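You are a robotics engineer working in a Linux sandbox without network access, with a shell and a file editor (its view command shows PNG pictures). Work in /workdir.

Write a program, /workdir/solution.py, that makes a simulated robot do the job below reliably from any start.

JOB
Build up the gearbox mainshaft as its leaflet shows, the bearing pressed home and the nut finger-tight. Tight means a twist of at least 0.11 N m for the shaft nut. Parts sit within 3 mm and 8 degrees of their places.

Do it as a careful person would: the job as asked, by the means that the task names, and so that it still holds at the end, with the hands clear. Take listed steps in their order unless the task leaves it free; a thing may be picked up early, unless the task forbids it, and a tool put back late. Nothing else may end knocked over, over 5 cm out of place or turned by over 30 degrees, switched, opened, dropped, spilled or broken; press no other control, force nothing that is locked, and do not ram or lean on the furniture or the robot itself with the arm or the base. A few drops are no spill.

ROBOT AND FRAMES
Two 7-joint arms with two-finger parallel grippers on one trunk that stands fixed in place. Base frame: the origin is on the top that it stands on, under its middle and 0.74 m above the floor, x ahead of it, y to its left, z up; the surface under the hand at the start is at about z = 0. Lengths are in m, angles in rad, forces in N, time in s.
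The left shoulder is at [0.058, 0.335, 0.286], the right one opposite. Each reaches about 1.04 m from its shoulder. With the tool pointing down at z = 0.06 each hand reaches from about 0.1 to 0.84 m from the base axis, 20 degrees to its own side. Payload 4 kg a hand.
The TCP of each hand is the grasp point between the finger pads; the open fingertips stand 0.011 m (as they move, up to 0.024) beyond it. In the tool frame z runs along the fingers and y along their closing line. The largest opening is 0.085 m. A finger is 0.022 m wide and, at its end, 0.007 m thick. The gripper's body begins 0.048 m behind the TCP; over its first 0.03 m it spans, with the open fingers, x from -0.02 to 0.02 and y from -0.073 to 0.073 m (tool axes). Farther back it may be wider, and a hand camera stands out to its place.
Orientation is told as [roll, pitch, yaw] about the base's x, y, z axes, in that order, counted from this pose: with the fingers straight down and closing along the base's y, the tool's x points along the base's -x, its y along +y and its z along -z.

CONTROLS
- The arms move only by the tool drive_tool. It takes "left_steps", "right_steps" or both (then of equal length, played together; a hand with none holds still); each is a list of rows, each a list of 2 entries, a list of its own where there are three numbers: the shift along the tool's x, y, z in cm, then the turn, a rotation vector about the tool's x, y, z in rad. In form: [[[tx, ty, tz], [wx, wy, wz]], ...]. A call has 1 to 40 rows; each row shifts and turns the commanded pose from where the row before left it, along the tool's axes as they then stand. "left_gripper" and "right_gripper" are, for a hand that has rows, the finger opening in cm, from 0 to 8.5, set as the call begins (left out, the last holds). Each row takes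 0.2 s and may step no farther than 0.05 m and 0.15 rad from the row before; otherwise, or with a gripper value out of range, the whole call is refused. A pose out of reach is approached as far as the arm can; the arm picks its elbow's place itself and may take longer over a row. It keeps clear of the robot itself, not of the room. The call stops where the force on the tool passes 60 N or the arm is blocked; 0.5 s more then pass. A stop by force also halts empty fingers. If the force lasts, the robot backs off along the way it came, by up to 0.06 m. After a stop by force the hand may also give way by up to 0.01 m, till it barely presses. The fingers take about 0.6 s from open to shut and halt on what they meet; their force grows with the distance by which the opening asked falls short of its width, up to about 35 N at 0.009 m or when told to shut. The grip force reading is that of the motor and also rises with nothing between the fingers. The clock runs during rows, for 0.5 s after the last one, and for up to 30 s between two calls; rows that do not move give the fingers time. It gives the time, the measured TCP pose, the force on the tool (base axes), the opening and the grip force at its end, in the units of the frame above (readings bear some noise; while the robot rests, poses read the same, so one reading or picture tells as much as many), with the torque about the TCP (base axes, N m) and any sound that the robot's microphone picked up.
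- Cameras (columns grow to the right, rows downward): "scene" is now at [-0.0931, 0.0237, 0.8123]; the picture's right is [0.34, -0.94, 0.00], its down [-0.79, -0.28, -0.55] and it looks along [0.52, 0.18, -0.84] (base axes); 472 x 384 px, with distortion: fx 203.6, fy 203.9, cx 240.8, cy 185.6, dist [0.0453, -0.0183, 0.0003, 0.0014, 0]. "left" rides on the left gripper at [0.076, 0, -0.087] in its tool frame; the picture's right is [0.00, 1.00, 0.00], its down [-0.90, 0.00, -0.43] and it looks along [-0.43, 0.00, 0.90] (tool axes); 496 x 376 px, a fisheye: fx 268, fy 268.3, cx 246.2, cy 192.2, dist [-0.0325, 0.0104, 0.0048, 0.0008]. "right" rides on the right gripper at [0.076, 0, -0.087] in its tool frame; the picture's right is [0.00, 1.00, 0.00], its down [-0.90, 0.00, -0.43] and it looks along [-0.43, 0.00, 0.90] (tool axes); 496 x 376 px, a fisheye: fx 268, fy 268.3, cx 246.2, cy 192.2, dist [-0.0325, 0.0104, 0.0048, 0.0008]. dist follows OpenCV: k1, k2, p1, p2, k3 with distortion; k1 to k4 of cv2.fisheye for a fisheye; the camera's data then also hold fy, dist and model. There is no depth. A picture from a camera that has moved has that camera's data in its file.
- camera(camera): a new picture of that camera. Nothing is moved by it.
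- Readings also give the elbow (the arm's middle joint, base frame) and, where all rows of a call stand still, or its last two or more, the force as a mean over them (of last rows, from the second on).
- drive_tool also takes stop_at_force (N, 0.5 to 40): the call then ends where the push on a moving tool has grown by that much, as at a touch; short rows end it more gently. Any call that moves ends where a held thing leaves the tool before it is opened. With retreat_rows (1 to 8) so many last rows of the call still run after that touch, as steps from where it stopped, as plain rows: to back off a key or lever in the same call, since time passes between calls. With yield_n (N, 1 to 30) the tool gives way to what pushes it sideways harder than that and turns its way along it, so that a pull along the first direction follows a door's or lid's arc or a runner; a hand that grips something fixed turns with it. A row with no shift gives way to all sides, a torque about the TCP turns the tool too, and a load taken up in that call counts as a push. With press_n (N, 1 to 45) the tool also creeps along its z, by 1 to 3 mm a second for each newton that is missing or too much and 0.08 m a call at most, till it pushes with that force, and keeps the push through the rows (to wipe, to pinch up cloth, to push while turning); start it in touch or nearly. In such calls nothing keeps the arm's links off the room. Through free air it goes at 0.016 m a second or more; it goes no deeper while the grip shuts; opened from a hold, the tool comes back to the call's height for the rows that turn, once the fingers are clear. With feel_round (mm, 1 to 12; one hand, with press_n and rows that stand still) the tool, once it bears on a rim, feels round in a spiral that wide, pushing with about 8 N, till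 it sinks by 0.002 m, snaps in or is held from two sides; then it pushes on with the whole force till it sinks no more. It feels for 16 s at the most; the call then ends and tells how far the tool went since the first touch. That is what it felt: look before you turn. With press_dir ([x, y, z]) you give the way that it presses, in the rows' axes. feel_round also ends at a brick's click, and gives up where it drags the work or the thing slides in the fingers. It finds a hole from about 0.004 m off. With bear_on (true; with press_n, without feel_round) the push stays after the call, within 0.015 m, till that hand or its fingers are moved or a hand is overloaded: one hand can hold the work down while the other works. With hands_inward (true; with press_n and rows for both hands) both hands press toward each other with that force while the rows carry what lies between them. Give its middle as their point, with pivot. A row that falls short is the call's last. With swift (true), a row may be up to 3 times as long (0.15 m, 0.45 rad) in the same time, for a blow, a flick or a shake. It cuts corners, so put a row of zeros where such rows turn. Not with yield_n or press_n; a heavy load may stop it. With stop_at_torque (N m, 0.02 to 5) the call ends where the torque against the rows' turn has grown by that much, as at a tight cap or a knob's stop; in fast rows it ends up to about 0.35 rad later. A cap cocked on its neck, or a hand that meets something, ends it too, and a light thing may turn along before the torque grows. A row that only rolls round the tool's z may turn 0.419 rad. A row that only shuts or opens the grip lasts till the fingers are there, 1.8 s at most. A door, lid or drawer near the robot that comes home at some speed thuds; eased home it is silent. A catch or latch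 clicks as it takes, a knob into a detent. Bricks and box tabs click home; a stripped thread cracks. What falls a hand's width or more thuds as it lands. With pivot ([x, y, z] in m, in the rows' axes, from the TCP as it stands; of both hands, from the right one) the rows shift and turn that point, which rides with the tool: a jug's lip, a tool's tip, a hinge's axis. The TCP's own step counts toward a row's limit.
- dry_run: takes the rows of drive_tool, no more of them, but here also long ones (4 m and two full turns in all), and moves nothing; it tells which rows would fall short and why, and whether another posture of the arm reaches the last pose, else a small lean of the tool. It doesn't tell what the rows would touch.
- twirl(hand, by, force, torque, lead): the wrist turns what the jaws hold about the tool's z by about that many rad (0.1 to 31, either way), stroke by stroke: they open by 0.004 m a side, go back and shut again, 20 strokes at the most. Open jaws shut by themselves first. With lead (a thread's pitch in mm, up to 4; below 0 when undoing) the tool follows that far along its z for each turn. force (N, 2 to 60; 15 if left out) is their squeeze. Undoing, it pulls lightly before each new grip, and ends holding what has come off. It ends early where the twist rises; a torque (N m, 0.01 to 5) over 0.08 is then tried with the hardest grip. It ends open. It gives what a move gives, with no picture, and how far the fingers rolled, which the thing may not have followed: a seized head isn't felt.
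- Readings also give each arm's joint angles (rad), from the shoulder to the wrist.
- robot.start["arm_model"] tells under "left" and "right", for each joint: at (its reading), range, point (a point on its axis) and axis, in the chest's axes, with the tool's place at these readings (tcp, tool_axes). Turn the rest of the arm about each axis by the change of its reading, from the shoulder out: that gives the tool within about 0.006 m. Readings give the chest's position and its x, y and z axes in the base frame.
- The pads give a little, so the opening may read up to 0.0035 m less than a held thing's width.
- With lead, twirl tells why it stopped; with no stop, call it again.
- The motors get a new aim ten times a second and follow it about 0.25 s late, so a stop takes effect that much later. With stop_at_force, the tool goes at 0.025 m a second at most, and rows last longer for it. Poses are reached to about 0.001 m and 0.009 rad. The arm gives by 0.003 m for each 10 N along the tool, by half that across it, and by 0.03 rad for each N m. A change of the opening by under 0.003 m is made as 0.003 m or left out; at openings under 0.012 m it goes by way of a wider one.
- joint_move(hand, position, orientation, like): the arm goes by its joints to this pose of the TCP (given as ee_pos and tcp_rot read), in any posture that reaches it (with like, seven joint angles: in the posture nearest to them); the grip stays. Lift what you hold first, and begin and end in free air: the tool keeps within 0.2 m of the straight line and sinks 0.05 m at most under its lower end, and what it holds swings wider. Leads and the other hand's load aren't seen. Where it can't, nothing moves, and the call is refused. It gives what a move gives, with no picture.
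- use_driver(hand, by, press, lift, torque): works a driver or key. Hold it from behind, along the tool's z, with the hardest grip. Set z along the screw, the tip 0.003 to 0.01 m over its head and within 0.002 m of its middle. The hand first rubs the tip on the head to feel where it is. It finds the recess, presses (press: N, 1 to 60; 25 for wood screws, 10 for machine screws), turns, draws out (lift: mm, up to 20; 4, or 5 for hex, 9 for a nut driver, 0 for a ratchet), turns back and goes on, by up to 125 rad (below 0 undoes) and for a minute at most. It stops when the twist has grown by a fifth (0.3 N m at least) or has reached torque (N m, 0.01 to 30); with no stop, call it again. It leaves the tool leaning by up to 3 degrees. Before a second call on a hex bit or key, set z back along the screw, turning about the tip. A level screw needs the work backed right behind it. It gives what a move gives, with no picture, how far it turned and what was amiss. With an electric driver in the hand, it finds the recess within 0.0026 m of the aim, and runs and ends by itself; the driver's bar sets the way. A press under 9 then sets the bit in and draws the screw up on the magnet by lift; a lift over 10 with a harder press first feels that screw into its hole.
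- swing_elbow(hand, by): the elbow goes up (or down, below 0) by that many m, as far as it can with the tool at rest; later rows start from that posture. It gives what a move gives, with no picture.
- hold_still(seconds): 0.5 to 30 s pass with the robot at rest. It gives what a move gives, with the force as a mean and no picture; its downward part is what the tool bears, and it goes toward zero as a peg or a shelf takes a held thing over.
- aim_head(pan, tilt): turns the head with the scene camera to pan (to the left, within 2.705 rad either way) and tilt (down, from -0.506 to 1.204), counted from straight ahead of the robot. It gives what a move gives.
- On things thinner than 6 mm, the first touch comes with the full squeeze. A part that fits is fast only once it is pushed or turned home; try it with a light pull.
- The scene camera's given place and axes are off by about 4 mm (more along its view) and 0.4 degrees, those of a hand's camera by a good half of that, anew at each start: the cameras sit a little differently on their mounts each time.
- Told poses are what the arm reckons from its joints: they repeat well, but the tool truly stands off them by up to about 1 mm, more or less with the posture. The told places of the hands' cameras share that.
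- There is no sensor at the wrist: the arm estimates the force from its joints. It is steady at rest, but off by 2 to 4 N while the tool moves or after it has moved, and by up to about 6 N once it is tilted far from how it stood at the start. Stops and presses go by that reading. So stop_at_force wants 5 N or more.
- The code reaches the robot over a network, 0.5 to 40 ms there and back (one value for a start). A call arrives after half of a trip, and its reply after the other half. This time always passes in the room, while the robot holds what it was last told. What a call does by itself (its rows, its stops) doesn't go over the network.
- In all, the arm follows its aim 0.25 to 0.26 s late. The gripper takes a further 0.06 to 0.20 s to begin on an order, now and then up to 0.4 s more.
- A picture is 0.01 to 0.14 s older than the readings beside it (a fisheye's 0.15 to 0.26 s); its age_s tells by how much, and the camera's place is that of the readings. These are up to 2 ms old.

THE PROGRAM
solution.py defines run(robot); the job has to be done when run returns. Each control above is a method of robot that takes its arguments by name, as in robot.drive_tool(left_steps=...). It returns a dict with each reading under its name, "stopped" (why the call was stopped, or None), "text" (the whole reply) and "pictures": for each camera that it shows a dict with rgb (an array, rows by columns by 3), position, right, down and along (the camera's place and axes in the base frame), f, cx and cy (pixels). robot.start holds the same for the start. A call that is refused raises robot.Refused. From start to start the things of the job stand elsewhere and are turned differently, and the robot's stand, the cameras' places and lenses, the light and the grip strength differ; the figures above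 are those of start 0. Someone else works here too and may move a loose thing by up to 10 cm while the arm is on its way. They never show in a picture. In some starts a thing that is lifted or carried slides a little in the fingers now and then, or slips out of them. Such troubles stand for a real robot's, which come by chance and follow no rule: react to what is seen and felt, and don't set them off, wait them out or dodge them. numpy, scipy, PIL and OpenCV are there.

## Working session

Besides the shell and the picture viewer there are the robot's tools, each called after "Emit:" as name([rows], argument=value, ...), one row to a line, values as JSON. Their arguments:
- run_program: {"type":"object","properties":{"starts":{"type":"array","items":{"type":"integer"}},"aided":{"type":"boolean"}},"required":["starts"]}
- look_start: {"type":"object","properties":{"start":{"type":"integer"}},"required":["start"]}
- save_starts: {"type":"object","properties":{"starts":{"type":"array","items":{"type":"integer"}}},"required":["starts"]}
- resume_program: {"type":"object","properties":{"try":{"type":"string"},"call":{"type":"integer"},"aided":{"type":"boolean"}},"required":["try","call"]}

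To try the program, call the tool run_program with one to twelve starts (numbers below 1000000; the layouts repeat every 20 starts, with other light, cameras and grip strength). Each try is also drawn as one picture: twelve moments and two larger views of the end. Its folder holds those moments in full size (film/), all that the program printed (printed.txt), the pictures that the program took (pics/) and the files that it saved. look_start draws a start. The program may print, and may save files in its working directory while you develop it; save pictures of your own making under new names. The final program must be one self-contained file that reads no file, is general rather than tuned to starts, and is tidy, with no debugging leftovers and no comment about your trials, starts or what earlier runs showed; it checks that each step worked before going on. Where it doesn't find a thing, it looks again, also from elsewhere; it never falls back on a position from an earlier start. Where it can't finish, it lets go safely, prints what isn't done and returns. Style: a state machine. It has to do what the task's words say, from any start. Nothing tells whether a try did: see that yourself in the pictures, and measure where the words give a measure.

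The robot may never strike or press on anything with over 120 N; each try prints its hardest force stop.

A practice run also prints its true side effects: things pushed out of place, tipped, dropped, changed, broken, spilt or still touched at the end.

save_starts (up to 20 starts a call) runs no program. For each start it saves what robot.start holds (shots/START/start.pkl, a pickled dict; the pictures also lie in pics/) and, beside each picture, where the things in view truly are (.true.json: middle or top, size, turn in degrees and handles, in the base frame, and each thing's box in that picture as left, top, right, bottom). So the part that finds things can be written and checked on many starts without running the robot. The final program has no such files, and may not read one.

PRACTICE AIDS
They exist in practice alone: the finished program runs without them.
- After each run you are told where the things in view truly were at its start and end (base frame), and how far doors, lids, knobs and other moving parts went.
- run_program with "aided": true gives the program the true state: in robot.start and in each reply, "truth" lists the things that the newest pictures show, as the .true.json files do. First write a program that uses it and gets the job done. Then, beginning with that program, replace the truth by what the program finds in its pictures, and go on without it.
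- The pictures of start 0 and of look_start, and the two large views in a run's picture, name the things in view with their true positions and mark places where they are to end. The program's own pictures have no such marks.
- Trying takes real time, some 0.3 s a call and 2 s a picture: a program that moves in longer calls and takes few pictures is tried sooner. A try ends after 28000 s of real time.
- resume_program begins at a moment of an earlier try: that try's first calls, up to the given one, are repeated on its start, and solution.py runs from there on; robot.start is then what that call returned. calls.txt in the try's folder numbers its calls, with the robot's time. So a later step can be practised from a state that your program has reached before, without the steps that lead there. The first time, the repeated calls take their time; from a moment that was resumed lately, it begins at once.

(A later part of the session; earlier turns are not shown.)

```bash
cd /workdir; ls; ls dev; wc -l dev/*.py; cat dev/p0_head.py dev/p1_view.py
```

```text
dev
lsall.py
pics
runs
shots
solution.py
start0
acc.pkl
base.py
cal.pkl
dbg.py
ds.py
dsx.py
fd.pkl
fing.pkl
geo.py
mont.py
obs.pkl
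p0_head.py
p1_view.py
p2_kinds.py
p3_arm.py
pr.sh
t_data.py
t_mech.py
t_nut.py
t_nut2.py
t_survey.py
v1.py
x1.py
x2.py
x3.py
x4.py
x5.py
x6.py
x7.py
x8.py
x9.py
y1.py
y2.py
   50 dev/base.py
   10 dev/dbg.py
   23 dev/ds.py
    7 dev/dsx.py
   35 dev/geo.py
   17 dev/mont.py
   51 dev/p0_head.py
  100 dev/p1_view.py
   83 dev/p2_kinds.py
  108 dev/p3_arm.py
   90 dev/t_data.py
   63 dev/t_mech.py
   14 dev/t_nut.py
   33 dev/t_nut2.py
   32 dev/t_survey.py
   14 dev/v1.py
   62 dev/x1.py
   15 dev/x2.py
   16 dev/x3.py
   11 dev/x4.py
   38 dev/x5.py
   17 dev/x6.py
   28 dev/x7.py
   43 dev/x8.py
   32 dev/x9.py
    6 dev/y1.py
   32 dev/y2.py
 1030 total
"""Builds up the gearbox mainshaft as its leaflet shows."""
import cv2
import numpy as np
from scipy.spatial.transform import Rotation

UP = np.array([0.0, 0.0, 1.0])
STILL = [[0.0, 0.0, 0.0], [0.0, 0.0, 0.0]]
HAND_CAMERA = np.array([0.076, 0.0, -0.087])
WRIST_TO_TCP = 0.309


def unit(v):
    return v / np.linalg.norm(v)


def wrap(angle, period=2 * np.pi):
    return (angle + period / 2) % period - period / 2


def rotation(vector):
    return Rotation.from_rotvec(vector).as_matrix()


def rotation_vector(matrix):
    return Rotation.from_matrix(matrix).as_rotvec()


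def swing(start, end):
    """The shortest rotation vector that takes one direction to another."""
    axis = np.cross(start, end)
    size = np.linalg.norm(axis)
    return axis * np.arctan2(size, start @ end) / max(size, 1e-12)


def tool_axes(heading, tilt=0.0):
    """Fingers down, camera toward heading; tilt swings the fingers to the camera's side."""
    return rotation(UP * heading) @ np.diag([1.0, -1.0, -1.0]) @ rotation([0.0, tilt, 0.0])


def split_axes(axes):
    """The heading of a tool's camera, and the swing of its fingers from straight down."""
    lean = swing(-UP, axes[:, 2])
    x = rotation(-lean) @ axes[:, 0]
    return np.arctan2(x[1], x[0]), lean


def fingertip(opening):
    """How far the fingertips stand beyond the TCP."""
    return np.sqrt(0.0567 ** 2 - (opening / 2 - 0.0055) ** 2) - 0.0323


def sample(image, pixels):
    """Reads an image at any array of (column, row); outside it reads 0."""
    flat = pixels.reshape(-1, 2).astype(np.float32)
    padded = np.concatenate([flat, np.zeros((-len(flat) % 1024, 2), np.float32)]).reshape(-1, 1024, 2)
    values = cv2.remap(image, padded, None, cv2.INTER_LINEAR).reshape((-1,) + image.shape[2:])
    return values[:len(flat)].reshape(pixels.shape[:-1] + image.shape[2:])


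def blur(image, sigma):
    return cv2.GaussianBlur(image, (0, 0), sigma)


def disc(radius):
    span = np.arange(-int(radius), int(radius) + 1)
    return (np.hypot(span, span[:, None]) <= radius + 0.3).astype(np.uint8)


def tint(rgb):
    """Redness and blueness against green, and brightness, all as logarithms."""
    red, green, blue = np.moveaxis(np.log(rgb + 4), -1, 0)
    return np.stack([red - green, blue - green, (red + green + blue) / 3], -1)


def camera_axes(picture):
    left, _, right = np.linalg.svd(np.array([picture["right"], picture["down"], picture["along"]], float).T)
    return left @ right


class View:
    """A picture with its camera's geometry; tool is the pose of the hand that carries the camera."""

    def __init__(self, picture, origin, axes, tool=None):
        self.rgb = np.asarray(picture["rgb"], np.float32)
        self.origin, self.axes, self.tool = np.asarray(origin, float), axes, tool
        self.focus = np.float32([picture["f"], picture["fy"]])
        self.middle = np.float32([picture["cx"], picture["cy"]])
        self.lens, self.fisheye = [float(k) for k in picture["dist"]], picture["model"] == "fisheye"

    def project(self, points):
        local = (points - self.origin).astype(np.float32) @ self.axes.astype(np.float32)
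        off = np.sqrt(local[..., 0] ** 2 + local[..., 1] ** 2) + 1e-9
        k = self.lens
        if self.fisheye:
            angle = np.arctan2(off, local[..., 2])
            square = angle ** 2
            radius = angle * (1 + square * (k[0] + square * (k[1] + square * (k[2] + square * k[3]))))
        else:
            slope = np.minimum(off / np.maximum(local[..., 2], 1e-6), 1.7)
            radius = slope * (1 + slope ** 2 * (k[0] + slope ** 2 * k[1]))
        return local[..., :2] * (radius / off)[..., None] * self.focus + self.middle

    def shows(self, points):
        """Whether points lie well inside the picture and not behind the open gripper."""
        inside = np.abs(self.project(points) - self.middle) < (225, 168)
        position, axes = self.tool
        eye, ray = (self.origin - position) @ axes, (points - self.origin) @ axes
        crossing = eye + ray * ((0.011 - eye[0]) / np.minimum(ray[..., :1], -1e-6))
        hidden = (crossing[..., 2] < 0.02) & (np.abs(crossing[..., 1]) > 0.027) | (crossing[..., 2] < -0.022)
        return inside.all(-1) & ~hidden

    @cached_property
    def edges(self):
        """Strength and doubled direction of the colour edges at twice the picture's size: sharp and blurred."""
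        image = blur(cv2.resize(np.sqrt(self.rgb + 8), None, fx=2, fy=2, interpolation=cv2.INTER_CUBIC), 1.0)
        across, down = cv2.Sobel(image, cv2.CV_32F, 1, 0), cv2.Sobel(image, cv2.CV_32F, 0, 1)
        xx, yy, xy = (np.einsum("ijk,ijk->ij", a, b) for a, b in ((across, across), (down, down), (across, down)))
        energy = xx + yy
        scale = 0.3 * energy + blur(energy, 4) + 6 * np.median(energy[::4, ::4]) + 1e-3
        sharp = np.dstack([xx - yy, 2 * xy]) / scale[..., None]
        return sharp, blur(sharp, 1.6)

    def follows(self, lines, coarse=False):
        """How well each piece of these polylines runs along an edge: about 1 on one, below 0 across one."""
        pixels = 2 * self.project(lines) + 0.5
        step = np.diff(pixels, axis=-2)
        edge = sample(self.edges[coarse], pixels[..., :-1, :] + step / 2)
        x, y = step[..., 0], step[..., 1]
        return (edge[..., 0] * (y * y - x * x) - 2 * edge[..., 1] * x * y) / (x * x + y * y + 1e-6)

    @cached_property
    def ground(self):
        """Three layers: where the picture shows bare mat or bench, where bare mat, and how bright the ground is."""
        colour = tint(blur(self.rgb, 0.8))
        red, blue, light = np.moveaxis(colour, -1, 0)
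        lit, masks = light > np.percentile(light, 75) - 1.1, []
        for guess, spread in (((red < -0.2) & (blue < 0.05), (0.13, 0.12)),
                              ((red > 0.05) & (red < 0.45) & (blue < -0.2) & (blue > -0.8), (0.12, 0.19))):
            usual = np.median(colour[guess & lit], 0) if (guess & lit).sum() > 2000 else np.full(3, 9.0)
            mask = fitting = lit & (np.hypot((red - usual[0]) / spread[0], (blue - usual[1]) / spread[1]) < 1)
            for _ in range(2):
                share = fitting.astype(np.float32)
                level = blur(light * share, 9) / (blur(share, 9) + 1e-3)
                fitting = mask & (light - level > -0.24) & (light - level < 0.2)
            fitting = cv2.morphologyEx(fitting.astype(np.uint8), cv2.MORPH_OPEN, disc(2))
            _, labels, sizes, _ = cv2.connectedComponentsWithStats(fitting, connectivity=4)
            masks.append(fitting * (sizes[labels, cv2.CC_STAT_AREA] > 1500))
        bare = np.float32(masks[0] | masks[1])
        return np.dstack([bare, masks[0], blur(light * bare, 20) / (blur(bare, 20) + 1e-3)]).astype(np.float32)
```

```bash
cd /workdir; cat dev/p2_kinds.py dev/p3_arm.py dev/dbg.py
```

```text
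def ring(radius, z=0.0, count=24):
    """A closed polyline round the z axis; the radius is a number or a function of the angle."""
    angle = np.linspace(0, 2 * np.pi, count + 1)
    radius = radius(angle) if callable(radius) else radius
    return np.stack([radius * np.cos(angle), radius * np.sin(angle), z + 0 * angle], -1)


def circle(radius, depth=0.0, weight=1.0):
    """A rim, in mm: its exact line, a line that holds at any turn, and the weights of the two."""
    return ring(radius, -depth, 48), ring(radius, -depth, 20), weight, weight


def toothed(root, tip, teeth, depth=0.0, weight=1.0):
    middle, steep = (root + tip) / 2, 30 / teeth
    exact = ring(lambda a: middle + (tip - middle) * np.clip(steep * np.cos(teeth * a), -1, 1), -depth, max(6 * teeth, 96))
    return exact, ring(middle, -depth, 20), weight, weight * (-0.7 if tip - root > 2 else 1)


def hexagon(flats):
    exact = ring(lambda a: flats / 2 / np.cos(a % (np.pi / 3) - np.pi / 6), 0, 48)
    return exact, ring(0.52 * flats, 0, 20), 1.0, 1.0


class Outline:
    """Rims strung into one polyline, with a weight for each piece of it."""

    def __init__(self, rims):
        self.lines, self.weights = [], []
        for coarse in (0, 1):
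            lines = [rim[coarse] for rim in rims]
            weights = np.concatenate([np.r_[np.full(len(line) - 1, rim[2 + coarse] / (len(line) - 1)), 0]
                                      for line, rim in zip(lines, rims)])[:-1]
            self.lines.append(np.vstack(lines) / 1000)
            self.weights.append(weights / np.abs(weights).sum())

    def match(self, views, tops, axes, coarse=False):
        """The mean match over the views, for each of many poses."""
        lines = tops[:, None] + self.lines[coarse] @ np.swapaxes(axes, -1, -2)
        return np.mean([view.follows(lines, coarse) @ self.weights[coarse] for view in views], 0)


class Kind:
    """A kind of part. Sizes are given in mm; its poses are those of the middle of its top face."""

    def __init__(self, name, radius, height, face, rims, period=0, grip=None):
        self.name, self.radius, self.height, self.face = name, radius / 1000, height / 1000, face / 1000
        self.grip = 2 * (grip or radius) / 1000
        self.outline, self.period = Outline(rims), np.radians(period)


SPLINES = toothed(8.9, 10.3, 6)
COLLAR = Kind("thrust collar", 16, 6, 13.5, [circle(10.9), circle(15.9)])
BUSH = Kind("bronze bush", 13, 15, 11.7, [circle(10.7), circle(12.7), circle(13, 15, 0.4)])
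GOLDEN = Kind("large golden gear", 29, 14, 19, [circle(13.5), circle(21.7, 0, 0.6), toothed(24.9, 29, 27)], 360 / 27)
BLACK = Kind("black gear", 26, 14, 19.5, [circle(13.5), circle(17.3, 0, 0.6), toothed(21.7, 25.8, 24)], 15)
DOUBLE = Kind("double sliding gear", 25, 34, 12.4, [SPLINES, circle(14.4, 0, 0.4), toothed(17, 21, 18, 8, 0.5),
                                                    toothed(21, 25, 22, 22, 0.5)], 180, grip=20.5)
SMALL = Kind("small splined gear", 19, 14, 13, [SPLINES, toothed(15.5, 19, 16)], 180)
BEARING = Kind("ball bearing", 21, 11, 14.3, [circle(7.7), circle(10.9), circle(17.6), circle(20.8)])
SLEEVE = Kind("seal sleeve", 11.5, 10, 9.6, [circle(8), circle(11.3), circle(11.5, 10, 0.4)])
NUT = Kind("shaft nut", 12, 11, 8.8, [circle(6.1), hexagon(22)], 60, grip=11)
KINDS = (COLLAR, BUSH, GOLDEN, BLACK, DOUBLE, SMALL, BEARING, SLEEVE, NUT)


def climb(merit, start, spread, rounds=8, count=120):
    """The values near start with the most merit; merit takes many rows of values at once."""
    random, best = np.random.default_rng(0), np.array(start, float)
    mean, shape = best, np.diag(spread)
    for _ in range(rounds):
        rows = np.vstack([best, mean + random.normal(size=(count, len(best))) @ shape])
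        merits = merit(rows)
        elite = rows[np.argsort(-merits)[:count // 6]]
        best, mean = elite[0], elite.mean(0)
        shape = np.linalg.cholesky(0.25 * shape.T @ shape + np.cov(elite.T) + 1e-16 * np.eye(len(best))).T
    return best, merits.max()


def lattice(reach, step, size=2):
    span = np.arange(-int(reach / step), int(reach / step) + 1) * step
    points = np.stack(np.meshgrid(*[span] * size), -1).reshape(-1, size)
    return points[np.linalg.norm(points, axis=1) <= reach]


class Arm:
    """One arm: keeps track of its commanded pose and turns poses into rows."""

    def __init__(self, robot, side):
        self.robot, self.side = robot, side
        model = robot.start["arm_model"][side] if "arm_model" in robot.start else MODEL[side]
        self.shoulder = np.array(model["point"][1]) + robot.start["chest position"]
        self.roll_sense = np.sign(model["axis"][6][2])
        self.read(robot.start)
        self.aim, self.aim_axes = self.position, self.axes

    def read(self, reply):
        self.reply = reply
        self.position = np.array(reply[self.side + "_ee_pos"])
        turn = Rotation.from_euler("xyz", reply[self.side + "_tcp_rot"]).as_matrix()
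        self.axes = turn @ np.diag([-1.0, 1.0, -1.0])
        self.force = np.array(reply[self.side + "_contact_force"])
        self.opening = reply[self.side + "_finger_gap"]
        self.roll = self.roll_sense * reply[self.side + "_joint angles"][6]

    def polar(self, position, axes):
        """Bearing, distance and height of the wrist from the shoulder."""
        wrist = position - WRIST_TO_TCP * axes[:, 2] - self.shoulder
        return np.array([np.arctan2(wrist[1], wrist[0]), np.hypot(wrist[0], wrist[1]), wrist[2]])

    def roll_at(self, position, axes):
        return wrap(split_axes(axes)[0] - self.polar(position, axes)[0])

    def reaches(self, position, axes):
        _, out, height = self.polar(position, axes)
        return (0.258 < np.hypot(out, height) < 0.715 and out > 0.17
                and abs(self.roll_at(position, axes)) < 2.6)

    def line(self, position, axes=None, step=0.04, start=None):
        """Poses along a straight line."""
        origin, origin_axes = start or (self.aim, self.aim_axes)
        turn = rotation_vector(axes @ origin_axes.T) if axes is not None else np.zeros(3)
        count = int(max(np.linalg.norm(position - origin) / step, np.linalg.norm(turn) / 0.13)) + 1
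        return [(origin + s * (position - origin), rotation(s * turn) @ origin_axes)
                for s in np.arange(1, count + 1) / count]

    def arc(self, position, axes, start=None):
        """Poses along a way round the shoulder on which the wrist does not wind up."""
        ends = []
        for p, a in (start or (self.aim, self.aim_axes), (position, axes)):
            ends.append(np.r_[self.polar(p, a)[:2], p[2], self.roll_at(p, a), split_axes(a)[1]])
        if start is None:
            ends[0][3] = self.roll + wrap(ends[0][3] - self.roll)
        for count in range(1, 80):
            poses = []
            for s in np.arange(count + 1) / count:
                bearing, out, height, roll, *lean = ends[0] + s * (ends[1] - ends[0])
                a = rotation(lean) @ tool_axes(bearing + roll)
                p = self.shoulder + out * np.array([np.cos(bearing), np.sin(bearing), 0.0]) + WRIST_TO_TCP * a[:, 2]
                poses.append((np.r_[p[:2], height], a))
            if all(np.linalg.norm(q - p) < 0.045 and np.trace(a.T @ b) > 1 + 2 * np.cos(0.14)
                   for (p, a), (q, b) in zip(poses, poses[1:])):
                break
        return poses[1:]

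    def route(self, position, axes, height, start=None):
        """Poses that go up to a height, across, and down."""
        origin, origin_axes = start or (self.aim, self.aim_axes)
        first, last = (np.r_[p[:2], max(p[2], height)] for p in (origin, position))
        across = self.arc(last, axes, start=(first, origin_axes))
        return (self.line(first, start=(origin, origin_axes)) + across
                + self.line(position, start=(last, axes)))

    def rows(self, poses):
        rows, (position, axes) = [], (self.aim, self.aim_axes)
        for p, a in poses:
            rows.append([(100 * axes.T @ (p - position)).tolist(), rotation_vector(axes.T @ a).tolist()])
            position, axes = p, a
        return rows

    def drive(self, poses, opening=None, rest=0, **options):
        """Plays the poses; returns whether the last one was reached."""
        poses = list(poses) or [(self.aim, self.aim_axes)]
        poses += poses[-1:] * rest
        if opening is not None:
            options[self.side + "_gripper"] = 100 * float(np.clip(opening, 0.0, 0.085))
        for first in range(0, len(poses), 40):
            batch, origin = poses[first:first + 40], self.aim
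            self.read(self.robot.drive_tool(**{self.side + "_steps": self.rows(batch)}, **options))
            self.aim, self.aim_axes = batch[-1]
            if "press_n" in options:
                self.aim = self.aim + self.axes[:, 2] * (self.axes[:, 2] @ (self.position - self.aim))
            elif self.reply["stopped"] and "stop_at_force" in options and "row's line" in self.reply["text"]:
                way = unit(self.aim - origin + 1e-9)
                self.aim = origin + way * (way @ (self.position - origin))
                return False
            elif self.reply["stopped"] or "out of reach" in self.reply["text"]:
                self.aim, self.aim_axes = self.position, self.axes
                return False
        return True

    def trim(self, gain=0.5):
        """In free air: lets the remembered commanded pose follow the measured one."""
        self.aim = self.aim + gain * (self.position - self.aim)
        self.aim_axes = rotation(gain * rotation_vector(self.axes @ self.aim_axes.T)) @ self.aim_axes

    def move(self, position, axes=None, step=0.04, **options):
        return self.drive(self.line(position, axes, step), **options)

    def grip(self, opening):
        self.drive([], opening=opening, rest=1)


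import pickle, json, time
np.set_printoptions(precision=4,suppress=True,linewidth=200)
MODEL={'left': {'at': [-0.30072, 0.43302, 0.48276, 1.38928, -0.20054, 1.36781, -2.35637], 'range': [[-3.05433, 3.05433], [-2.19911, 2.19911], [-3.05433, 3.05433], [0.03491, 2.53073], [-3.05433, 3.05433], [-2.04204, 2.04204], [-3.05433, 3.05433]], 'point': [[0.06, 0.33, -0.1283], [0.0584, 0.3351, 0.0], [0.1408, 0.3674, 0.191], [0.2294, 0.3889, 0.3807], [0.3779, 0.5287, 0.3375], [0.4514, 0.602, 0.3161], [0.4515, 0.6018, 0.1486]], 'axis': [[0.0, 0.0, -1.0], [-0.2963, 0.9551, 0.0], [0.4007, 0.1243, 0.9077], [-0.6649, 0.7211, 0.1948], [0.6923, 0.6928, -0.2017], [-0.7074, 0.7068, -0.0003], [0.0001, -0.0003, -1.0]], 'slides': [False, False, False, False, False, False, False], 'tcp': [0.4515, 0.6018, 0.0066], 'tool_axes': [[-1.0, -0.0005, -0.0001], [-0.0005, 1.0, -0.0003], [0.0001, -0.0003, -1.0]]}, 'right': {'at': [0.80215, 0.37141, -0.00297, 1.44723, 0.00175, 1.32261, 2.33612], 'range': [[-3.05433, 3.05433], [-2.19911, 2.19911], [-3.05433, 3.05433], [0.03491, 2.53073], [-3.05433, 3.05433], [-2.04204, 2.04204], [-3.05433, 3.05433]], 'point': [[0.06, -0.33, -0.1283], [0.0639, -0.3337, 0.0], [0.1215, -0.2833, 0.1961], [0.17, -0.224, 0.3921], [0.3054, -0.0739, 0.341], [0.3765, 0.0002, 0.315], [0.3765, 0.0004, 0.1476]], 'axis': [[0.0, 0.0, 1.0], [-0.7188, 0.6952, 0.0], [-0.2522, -0.2608, -0.9319], [-0.7208, 0.6932, 0.0011], [-0.6718, -0.6989, 0.2453], [-0.7211, 0.6929, -0.0007], [-0.0008, 0.0001, 1.0]], 'slides': [False, False, False, False, False, False, False], 'tcp': [0.3766, 0.0003, 0.0055], 'tool_axes': [[-1.0, 0.0001, -0.0008], [0.0001, 1.0, -0.0001], [0.0008, -0.0001, -1.0]]}}
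LOG=[]
def show(s,tag=''):
    r=s.reply
    known=('t:','left_','right_','chest','head','left joints','right joints')
    extra=[l for l in r['text'].split('\n') if not l.startswith(known) and l!=r['stopped']]
    print(f"{tag:10s} {s.side[0]} t={r['t']} p={s.position*1000} err={np.round((s.position-s.aim)*1000,1)} rerr={rotation_vector(s.axes@s.aim_axes.T).round(3)} F={s.force} Tz={r[s.side+'_torque'][2]} gap={s.opening} roll={s.roll:.2f}",(r['stopped'] or '')[:200],extra or '')
def dump(): pickle.dump(LOG,open('log.pkl','wb'))
```

```bash
cd /workdir; cat dev/ds.py dev/dsx.py dev/mont.py; echo ------; cat dev/t_mech.py; echo -----; cat dev/t_data.py; echo ------; cat dev/x9.py; echo -----; cat dev/y2.py
```

```text
import pickle,glob,numpy as np,cv2,os
from PIL import Image,ImageDraw
np.set_printoptions(precision=4,suppress=True,linewidth=200)
def src(*names):
    return '\n'.join(open(f'/workdir/dev/{n}.py').read() for n in names)
def log(s):
    return pickle.load(open(sorted(glob.glob(f'/workdir/runs/*_start{s}/log.pkl'))[-1],'rb'))
NAMES=['thrust collar','bronze bush','large golden gear','double sliding gear','black gear','small splined gear','ball bearing','seal sleeve','shaft nut']
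def fresh(e):
    t=e['tag'][1]; c=[u for u in e['truth'] if u['name']==t['name'] and np.linalg.norm(np.array(u['centre'])-t['centre'])<0.003]
    return c[0] if c else None
def grid(ims,cols,out='pics/m.png',labels=None):
    h=max(i.shape[0] for i in ims);w=max(i.shape[1] for i in ims)
    W=Image.new('RGB',(w*cols,h*((len(ims)+cols-1)//cols)))
    for n,i in enumerate(ims):
        im=Image.fromarray(np.clip(i,0,255).astype(np.uint8)).convert('RGB')
        if labels: ImageDraw.Draw(im).text((2,2),labels[n],fill=(255,255,0))
        W.paste(im,((n%cols)*w,(n//cols)*h))
    W.save('/workdir/'+out)
def rect(v,c,half,n,yaw=0,img=None):
    a=np.linspace(-half,half,n); ex=np.array([np.cos(yaw),np.sin(yaw),0]); ey=np.array([np.sin(yaw),-np.cos(yaw),0])
    uv=v.project(np.array(c)+a[None,:,None]*ex+a[:,None,None]*ey).astype(np.float32)
    return cv2.remap(v.rgb if img is None else img,uv[...,0],uv[...,1],cv2.INTER_CUBIC)
from ds import *
from functools import cached_property
exec(src('p0_head','p1_view'))
MA=np.array([[0,1,0],[-0.9026,0,-0.4305],[-0.4305,0,0.9026]]).T
CAL=pickle.load(open('/workdir/dev/cal.pkl','rb'))
def view(e,s):
    P,T,_=e['tcp']; return View(e['pic'],P+T@(HAND_CAMERA+CAL[s,e['cam']]),T@MA,(P,T))
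import sys,glob
from PIL import Image, ImageDraw
def mont(fs,out,cols=4,k=1,crop=None):
    ims=[Image.open(f).convert('RGB') for f in fs]
    if crop: ims=[i.crop(crop) for i in ims]
    ims=[i.resize((int(i.width*k),int(i.height*k)),Image.LANCZOS) for i in ims]
    w=max(i.width for i in ims);h=max(i.height for i in ims)
    W=Image.new('RGB',(w*cols,h*((len(ims)+cols-1)//cols)))
    for n,i in enumerate(ims):
        ImageDraw.Draw(i).text((3,3),fs[n].split('/')[-1],fill=(255,255,0))
        W.paste(i,((n%cols)*w,(n//cols)*h))
    W.save(out)
if __name__=='__main__':
    run=sys.argv[1]; a=int(sys.argv[2]); b=int(sys.argv[3]); cols=int(sys.argv[4]); k=float(sys.argv[5])
    crop=tuple(map(int,sys.argv[6].split(','))) if len(sys.argv)>6 else None
    fs=[f for f in sorted(glob.glob(f'runs/{run}*/pics/*.png')) if '/000_' not in f]
    print(len(fs)); mont(fs[a:b],'pics/m.png',cols,k,crop)
------
PARTS=[('thrust collar',0.032,0.006,0.058),('bronze bush',0.026,0.015,0.064),('large golden gear',0.058,0.014,0.064),('thrust collar',0.032,0.006,0.079),
('double sliding gear',0.043,0.034,0.085),('thrust collar',0.032,0.006,0.119),('bronze bush',0.026,0.015,0.125),('black gear',0.051,0.014,0.125),('small splined gear',0.038,0.014,0.140),
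('thrust collar',0.032,0.006,0.154),('ball bearing',0.042,0.011,0.160),('seal sleeve',0.023,0.010,0.171),('shaft nut',0.022,0.011,0.181)]
S=np.array([0.365,0.0,0])
def truth(robot,A):
    return robot.camera(camera='scene')['truth']
def stack(robot,A,tag,n=1):
    r=robot.camera(camera=A.side); LOG.append((tag,A.reply,r))
    L=[t for t in r['truth'] if np.hypot(t['centre'][0]-S[0],t['centre'][1]-S[1])<0.03]
    for t in sorted(L,key=lambda t:t['foot_top_z'][0])[-n:]+[t for t in L if t['name']=='gearbox mainshaft']: print('     true',tag,t['name'],t['centre'],t['yaw'],t['tilt'],t['foot_top_z'])
PARK={'left':(np.array([0.30,0.58,0.33]),tool_axes(2.2)),'right':(np.array([0.32,-0.42,0.33]),tool_axes(1.2))}
def run(robot):
    L=Arm(robot,'left'); Rr=Arm(robot,'right')
    for A in (L,Rr):
        A.drive(A.arc(*PARK[A.side])); show(A,'park')
    cur=L
    for name,w,h,seat in PARTS:
      while True:
        t=[t for t in truth(robot,L) if t['name']==name and np.hypot(t['centre'][0]-S[0],t['centre'][1]-S[1])>0.03][0]
        print('=====',name,t['centre'],t['yaw'],t['tilt'])
        P=np.array(t['centre']); foot,top=t['foot_top_z']
        A=L if P[1]>0.0 else Rr
        if A is not cur: cur.drive(cur.route(*PARK[cur.side],0.26)); cur=A
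        hd=-np.pi/2 if A is Rr else np.pi/2
        if P[0]<0.2: hd=0
        if P[0]>0.45: hd=np.pi*0.75*(1 if A is Rr else -1)
        hp=0.0
        if name in('double sliding gear','small splined gear'):
            hp=wrap(hd+np.radians(-90-t['yaw']),np.pi/3)
        if name=='shaft nut':
            hd+=wrap(np.radians(t['yaw'])-hd,np.pi/3)
        R=tool_axes(hd)
        depth=min(h-0.001,0.012)
        off=fingertip(w)-depth+h     # TCP above foot
        A.drive(A.route(np.r_[P[:2],foot+off+0.04],R,0.26),opening=w+0.016); show(A,'hover'); A.trim()
        A.move(np.r_[P[:2],foot+off],step=0.015)
        A.grip(0); show(A,'grip')
        rel=A.axes.T@(np.r_[P[:2],foot]-A.position); rel[1]=0
        R=tool_axes(hp)
        at=lambda z,dx=0,dy=0: S+[dx,dy,z]-R@rel
        A.drive(A.route(at(0.202),R,0.26)); show(A,'over'); A.trim()
        stack(robot,A,'over')
        if A.opening>0.01: break
      if name=='shaft nut': break
      zend=max(seat+0.0005,0.152-rel[2])
      if seat!=0.079 and seat!=0.119 and (seat,h)!=(0.125,0.015) and seat!=0.154:
        for dx,dy,da in [(0.001,0,0),(0.002,0,0),(0.003,0,0),(0,0.0015,0)]+([(0,0,4),(0,0,8),(0,0,14)] if 'sliding' in name or 'splined' in name else []):
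          if 'gear' in name and h==0.014 and w>0.05: break
          A.move(at(0.202,dx,dy),tool_axes(hp+np.radians(da)))
          A.move(at(max(zend,0.150),dx,dy),step=0.004,stop_at_force=6); show(A,f'try{dx*1000},{dy*1000},{da}'); print('   foot at',A.position[2]-rel[2])
          stack(robot,A,'try')
          A.move(at(0.202,dx,dy),step=0.01)
          if A.opening<0.01: return dump()
      A.move(at(0.202),R)
      A.move(at(zend),step=0.004,stop_at_force=6); show(A,'down'); print('   foot at',A.position[2]-rel[2])
      A.grip(w+0.012); show(A,'open')
      if name=='ball bearing':
          A.move(S+[0,0,0.205]); A.grip(0.019)
          A.move(S+[0,0,0.19],step=0.002,stop_at_force=6); show(A,'touch')
          for f in (10,20,30,40):
              A.drive([],rest=8,press_n=f); show(A,f'press{f}'); stack(robot,A,'press')
      A.move(S+[0,0,0.26]); stack(robot,A,'end')
    dump()
-----
PARK={'left':(np.array([0.28,0.56,0.36]),tool_axes(1.4)),'right':(np.array([0.28,-0.49,0.36]),tool_axes(0.2))}
def snap(robot,cam,tag,A=None):
    r=robot.camera(camera=cam); LOG.append(dict(tag=tag,cam=cam,pic=r['pictures'][cam],truth=r.get('truth'),tcp=A and (A.position,A.axes,A.opening)))
    return View(r['pictures'][cam])
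def run(robot):
    arms=[Arm(robot,'left'),Arm(robot,'right')]
    for A in arms:
        ok=A.drive(A.route(*PARK[A.side],0.30))
        if not ok: show(A,'park')
    robot.aim_head(pan=0.35,tilt=1.05)
    v=snap(robot,'scene','scene')
    gx,gy=np.meshgrid(np.arange(0.05,0.7,0.004),np.arange(-0.7,0.9,0.004),indexing='ij')
    uv=v.project(np.stack([gx,gy,0*gx+0.012],-1)).astype(np.float32)
    im=cv2.remap(v.rgb,uv[...,0],uv[...,1],cv2.INTER_LINEAR)
    green=((im[...,1]>1.2*im[...,0])&(im[...,1]>1.05*im[...,2])).astype(np.uint8)
    n,lab,st,ce=cv2.connectedComponentsWithStats(cv2.morphologyEx(green,cv2.MORPH_OPEN,np.ones((3,3))))
    m=lab==1+np.argmax(st[1:,4])
    lo=np.array([gx[m].min(),gy[m].min()]); hi=np.array([gx[m].max(),gy[m].max()]); c=(lo+hi)/2
    print('mat',lo,hi,c)
    pts=[(dx,dy) for k,dy in enumerate((-0.33,-0.11,0.11,0.33)) for dx in ((-0.10,0.13) if k%2==0 else (0.13,-0.10))]
    cur=None
    for d in pts:
        P=np.r_[c+d,0.29]
        A=arms[0] if P[1]>0.0 else arms[1]
        off=P[:2]-A.shoulder[:2]; P[:2]=A.shoulder[:2]+unit(off)*np.clip(np.linalg.norm(off),0.19,0.63)
        if cur not in(None,A): cur.drive(cur.route(*PARK[cur.side],0.30))
        cur=A
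        ok=A.drive(A.route(P,tool_axes(0),0.29),rest=1)
        if not ok: show(A,'survey')
        snap(robot,A.side,'survey',A)

    T={}
    for e in LOG:
        for t in e['truth']:
            k=[k for k in T if k[0]==t['name'] and np.linalg.norm(np.array(k[1])-t['centre'])<0.004]
            if not k: T[(t['name'],tuple(t['centre']))]=t
    T=list(T.values())
    S=np.array([round((c[0]+0.011-0.015)/0.05)*0.05+0.015,round(c[1]/0.05-0.1)*0.05,0.196])
    parts=[t for t in T if t['name'] in NAMES]
    hand=[[x,y,z] for x in(-.02,.02) for y in np.linspace(-.073,.073,9) for z in(-.078,-.045)]+[[x,y,z] for x in(-.011,.011) for y in(-.05,.05) for z in(-.02,.011)]
    hand+=[[.076+.025*a,.025*b,-.087+.025*cc] for a in(-1,0,1) for b in(-1,1) for cc in(-1,0,1)]+[[.05*np.cos(a),.05*np.sin(a),z] for a in np.arange(8)*np.pi/4 for z in np.arange(-.3,-.08,.03)]
    hand=np.array(hand)
    def clear(P,R):
        H=P+hand@R.T; d=[np.where(H[:,2]<0.21,np.linalg.norm(H[:,:2]-S[:2],axis=1)-0.025,1).min()]
        for b,r in(((0.06,0.33),0.06),((0.06,-0.33),0.06),((0,0),0.07)): d.append(np.linalg.norm(H[:,:2]-b,axis=1).min()-r)
        for t in T:
            if t['foot_top_z'][1]<0.04 or t['name']=='gearbox mainshaft' or 'size' not in t: continue
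            q=np.abs((H-t['centre'])@rotation(UP*np.radians(t['yaw']))); sz=np.array(t['size'])/2
            if 'leaflet' in t['name']:
                q[:,1]+=sz[1]*np.clip(H[:,2]/0.265,0,1)
            d.append(np.linalg.norm(np.maximum(q-sz,0),axis=1).min())
        return min(d)
    def use(A):
        nonlocal cur
        if cur is not A: cur.drive(cur.route(*PARK[cur.side],0.30)); cur=A
    def go(A,poses,tag):
        ok=A.drive(poses,rest=1)
        if not ok: print('fail',tag,(A.reply['stopped'] or A.reply['text'][:0]), [l for l in A.reply['text'].split('\n') if 'reach' in l])
        snap(robot,A.side,tag,A); return ok
    A=arms[0]; use(A)
    b=A.polar(S,tool_axes(0))[0]
    for k,h in enumerate((-2.2,-0.7,0.8,2.3)):
        go(A,A.route(S+UP*0.05,tool_axes(b+h),0.246),('tip',S))
    R=tool_axes(b+1.5)
    for d,z in((-0.076,0.246),(0.044,0.225),(0.0,0.30)):
        if A.reaches(np.r_[S[:2],z]+d*R[:,0],R): go(A,A.route(np.r_[S[:2],z]+d*R[:,0],R,0.22),('tip2',S))
    for t in sorted(parts,key=lambda t:-t['centre'][1]):
        P=np.r_[t['centre'][:2],t['foot_top_z'][1]+0.05]
        opts=[]
        for A in arms:
            for h in np.arange(12)*np.pi/6:
                for tilt in (0,0.3,-0.3,0.6,-0.6):
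                    R=tool_axes(h,tilt); Q=P-UP*0.05-0.05*R[:,2]
                    if A.reaches(Q,R) and A.reaches(Q+UP*0.2,R):
                        cl=min(clear(Q+UP*z,R) for z in(0,0.06,0.12))
                        if cl>0.008: opts.append((min(cl,0.03)-0.1*abs(tilt)+0.012*(A is cur)-0.002*abs(A.roll_at(Q,R)-A.roll),A,h,R,Q,tilt))
        if not opts: print('no look',t['name'],t['centre']); continue
        opts.sort(key=lambda o:-o[0]); _,A,h,R,Q,tilt=opts[0]; use(A)
        if not go(A,A.route(Q,R,0.28),('hover',t)): continue
        B=Q-0.07*R[:,0]
        if A.reaches(B,R) and min(clear(Q+s*(B-Q),R) for s in(.3,.6,1))>0.008:
            go(A,A.line(B),('top',t))
        o2=[o for o in opts if o[1] is A and o[5]==0 and abs(wrap(o[2]-h))>1.5]
        if o2:
            _,_,h2,R2,Q2,_=o2[0]
            free=tilt==0 and min(clear(Q,tool_axes(a)) for a in np.arange(12)*np.pi/6)>0.008
            go(A,A.route(Q2,R2,Q2[2] if free else 0.28),('hover2',t))
    print(len(parts),'t',A.reply['t'],S)
    dump()
NAMES=['thrust collar','bronze bush','large golden gear','double sliding gear','black gear','small splined gear','ball bearing','seal sleeve','shaft nut']
------
from x7 import *
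c=np.array([[8.95,50.5,0.6],[8.95,50.6,9.6],[8.95,42.5,9.6],[-10.15,42.5,9.6],[-10.15,42.25,-18.4]])
PADS=np.array([np.linspace(a,b,12)[1:-1]*[1,sg,1] for sg in(-1,1) for a,b in zip(c,c[1:])])*1e-3
CAL={}; acc={n:[] for n in NAMES+['tip','plate']}; prof={n:[] for n in NAMES}
for s in range(40,60):
    L=log(s)
    for cam in('left','right'):
        E=[e for e in L if e['cam']==cam]
        if not E: continue
        v=mounted(dict(E[0],pic=dict(E[0]['pic'],rgb=np.mean([e['pic']['rgb'] for e in E[:6]],0)))); edges(v)
        CAL[s,cam]=fitd(v,E[0]['tcp'][0],E[0]['tcp'][1],PADS)[0]
    for e in L:
        if e['tag'][0]=='top':
            t=fresh(e)
            if not t or t['tilt']: continue
            v=mounted(e,CAL[s,e['cam']]); P=np.r_[t['centre'][:2],t['foot_top_z'][1]]
            o=SH[t['name']]; o=o[:1] if 'gear' in t['name'] else o
            cc,sc=fit2(v,o,P,rotation(UP*np.radians(t['yaw'])),0.003)
            if t['foot_top_z'][0]!=0.019: acc[t['name']].append(rect(v,cc,0.032,481,np.radians(t['yaw'])))
pickle.dump(CAL,open('cal.pkl','wb')); pickle.dump(acc,open('acc.pkl','wb'))
ims=[]
for n in NAMES:
    A=np.sqrt(np.clip(np.array(acc[n]),0,255)+8); m=(A**2).mean(0)*1.3
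    for k in range(0,33,4): cv2.line(m,(240+int(k*7.5),236),(240+int(k*7.5),244),(255,255,0),1)
    ims.append(m)
    G=np.mean([np.sqrt((cv2.Sobel(a,cv2.CV_32F,1,0)**2+cv2.Sobel(a,cv2.CV_32F,0,1)**2).sum(2)) for a in A.astype(np.float32)],0)
    pol=cv2.warpPolar(G.astype(np.float32),(240,360),(240,240),240,cv2.INTER_LINEAR).mean(0)
    pk=[(round(i/7.5,2),round(float(pol[i]),1)) for i in range(2,238) if pol[i]==pol[i-2:i+3].max() and pol[i]>0.25*pol.max()]
    g=cv2.warpPolar(A.mean(0).mean(2).astype(np.float32),(240,360),(240,240),240,cv2.INTER_LINEAR); Fq=np.fft.rfft(g,axis=0)/360
    amp=np.abs(Fq[5:]); N=amp[:, 110:].max(1).argmax()+5; r=np.where(amp[N-5]>0.4*amp[N-5].max())[0]
    print(n,len(A),pk,'teeth',N,r.min()/7.5,r.max()/7.5,np.degrees(np.angle(Fq[N,amp[N-5].argmax()])).round())
grid(ims,4)
-----
from dsx import *
exec(src('p2_kinds'))
# tune rim sizes on flat close views with known pose
D={k.name:[] for k in KINDS}
for s in range(40,60):
    for e in log(s):
        if e['tag'][0] in('hover','top','hover2'):
            t=fresh(e)
            if t and not t['tilt'] and len(D[t['name']])<24 and abs(e['tcp'][1][2,2])>0.95 and (s+len(e['tag'][0]))%2: D[t['name']].append((view(e,s),t))
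for k in KINDS:
    fits=[]
    for v,t in D[k.name]:
        R=rotation(UP*np.radians(t['yaw'])); P=np.r_[t['centre'][:2],t['foot_top_z'][0]+k.height]
        o=Outline([SPLINES]) if k is DOUBLE else k.outline
        b,m=climb(lambda r:o.match([v],P+np.c_[r,0*r[:,0]],R),[0,0],[0.001,0.001]); fits.append((v,P+np.r_[b,0],R,m))
    print(k.name,np.percentile([f[3] for f in fits],[0,50]).round(2))
    def sc(rim): o=Outline([rim]); return np.mean([o.match([v],P[None],R)[0] for v,P,R,_ in fits])
    def best(f,*rs):
        import itertools; o=[(round(float(sc(f(*a))),2),tuple(round(float(x),1) for x in a)) for a in itertools.product(*rs)]; return sorted(o)[::-1][:3]
    A=np.arange
    if k is DOUBLE:
        print(best(circle,A(13.6,15.2,.2),[0,1]))
        print(best(lambda t,n,d:toothed(t-4,t,int(n),d),A(19.5,22.6,.5),[16,17,18,19],A(3,12,1.)))
        print(best(lambda t,n,d:toothed(t-4,t,int(n),d),A(24,26.1,.5),[21,22],A(16,28,1.)))
        print(best(lambda r,t,d:toothed(r,t,6,d),[14.4],A(16,18.6,.4),[0,1,2]))
    elif k in(GOLDEN,BLACK):
        print(best(circle,A(13,14.2,.2),[0,1]),best(circle,A(15.5,23.5,.25),[0,1,2]))
        n=27 if k is GOLDEN else 24; r=k.radius*1e3
        print(best(lambda a,b,d:toothed(a,b,n,d),A(r-5,r-3,.4),A(r-1,r+1,.4),[0,1,2]))
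    elif k is SMALL: print(best(lambda a,b:toothed(a,b,16),A(14.7,16.3,.3),A(18.4,19.8,.3)),best(lambda a,b:toothed(a,b,6),A(8.3,9.5,.2),A(9.9,11,.2)))
    elif k is NUT: print(best(circle,A(5.5,8,.2)),best(hexagon,A(20.5,23,.4)))
    else: print([(round(float(r),1),round(float(sc(circle(r))),2)) for r in A(k.radius*1e3-6,k.radius*1e3+1,.3) if sc(circle(r))>0.6])
```

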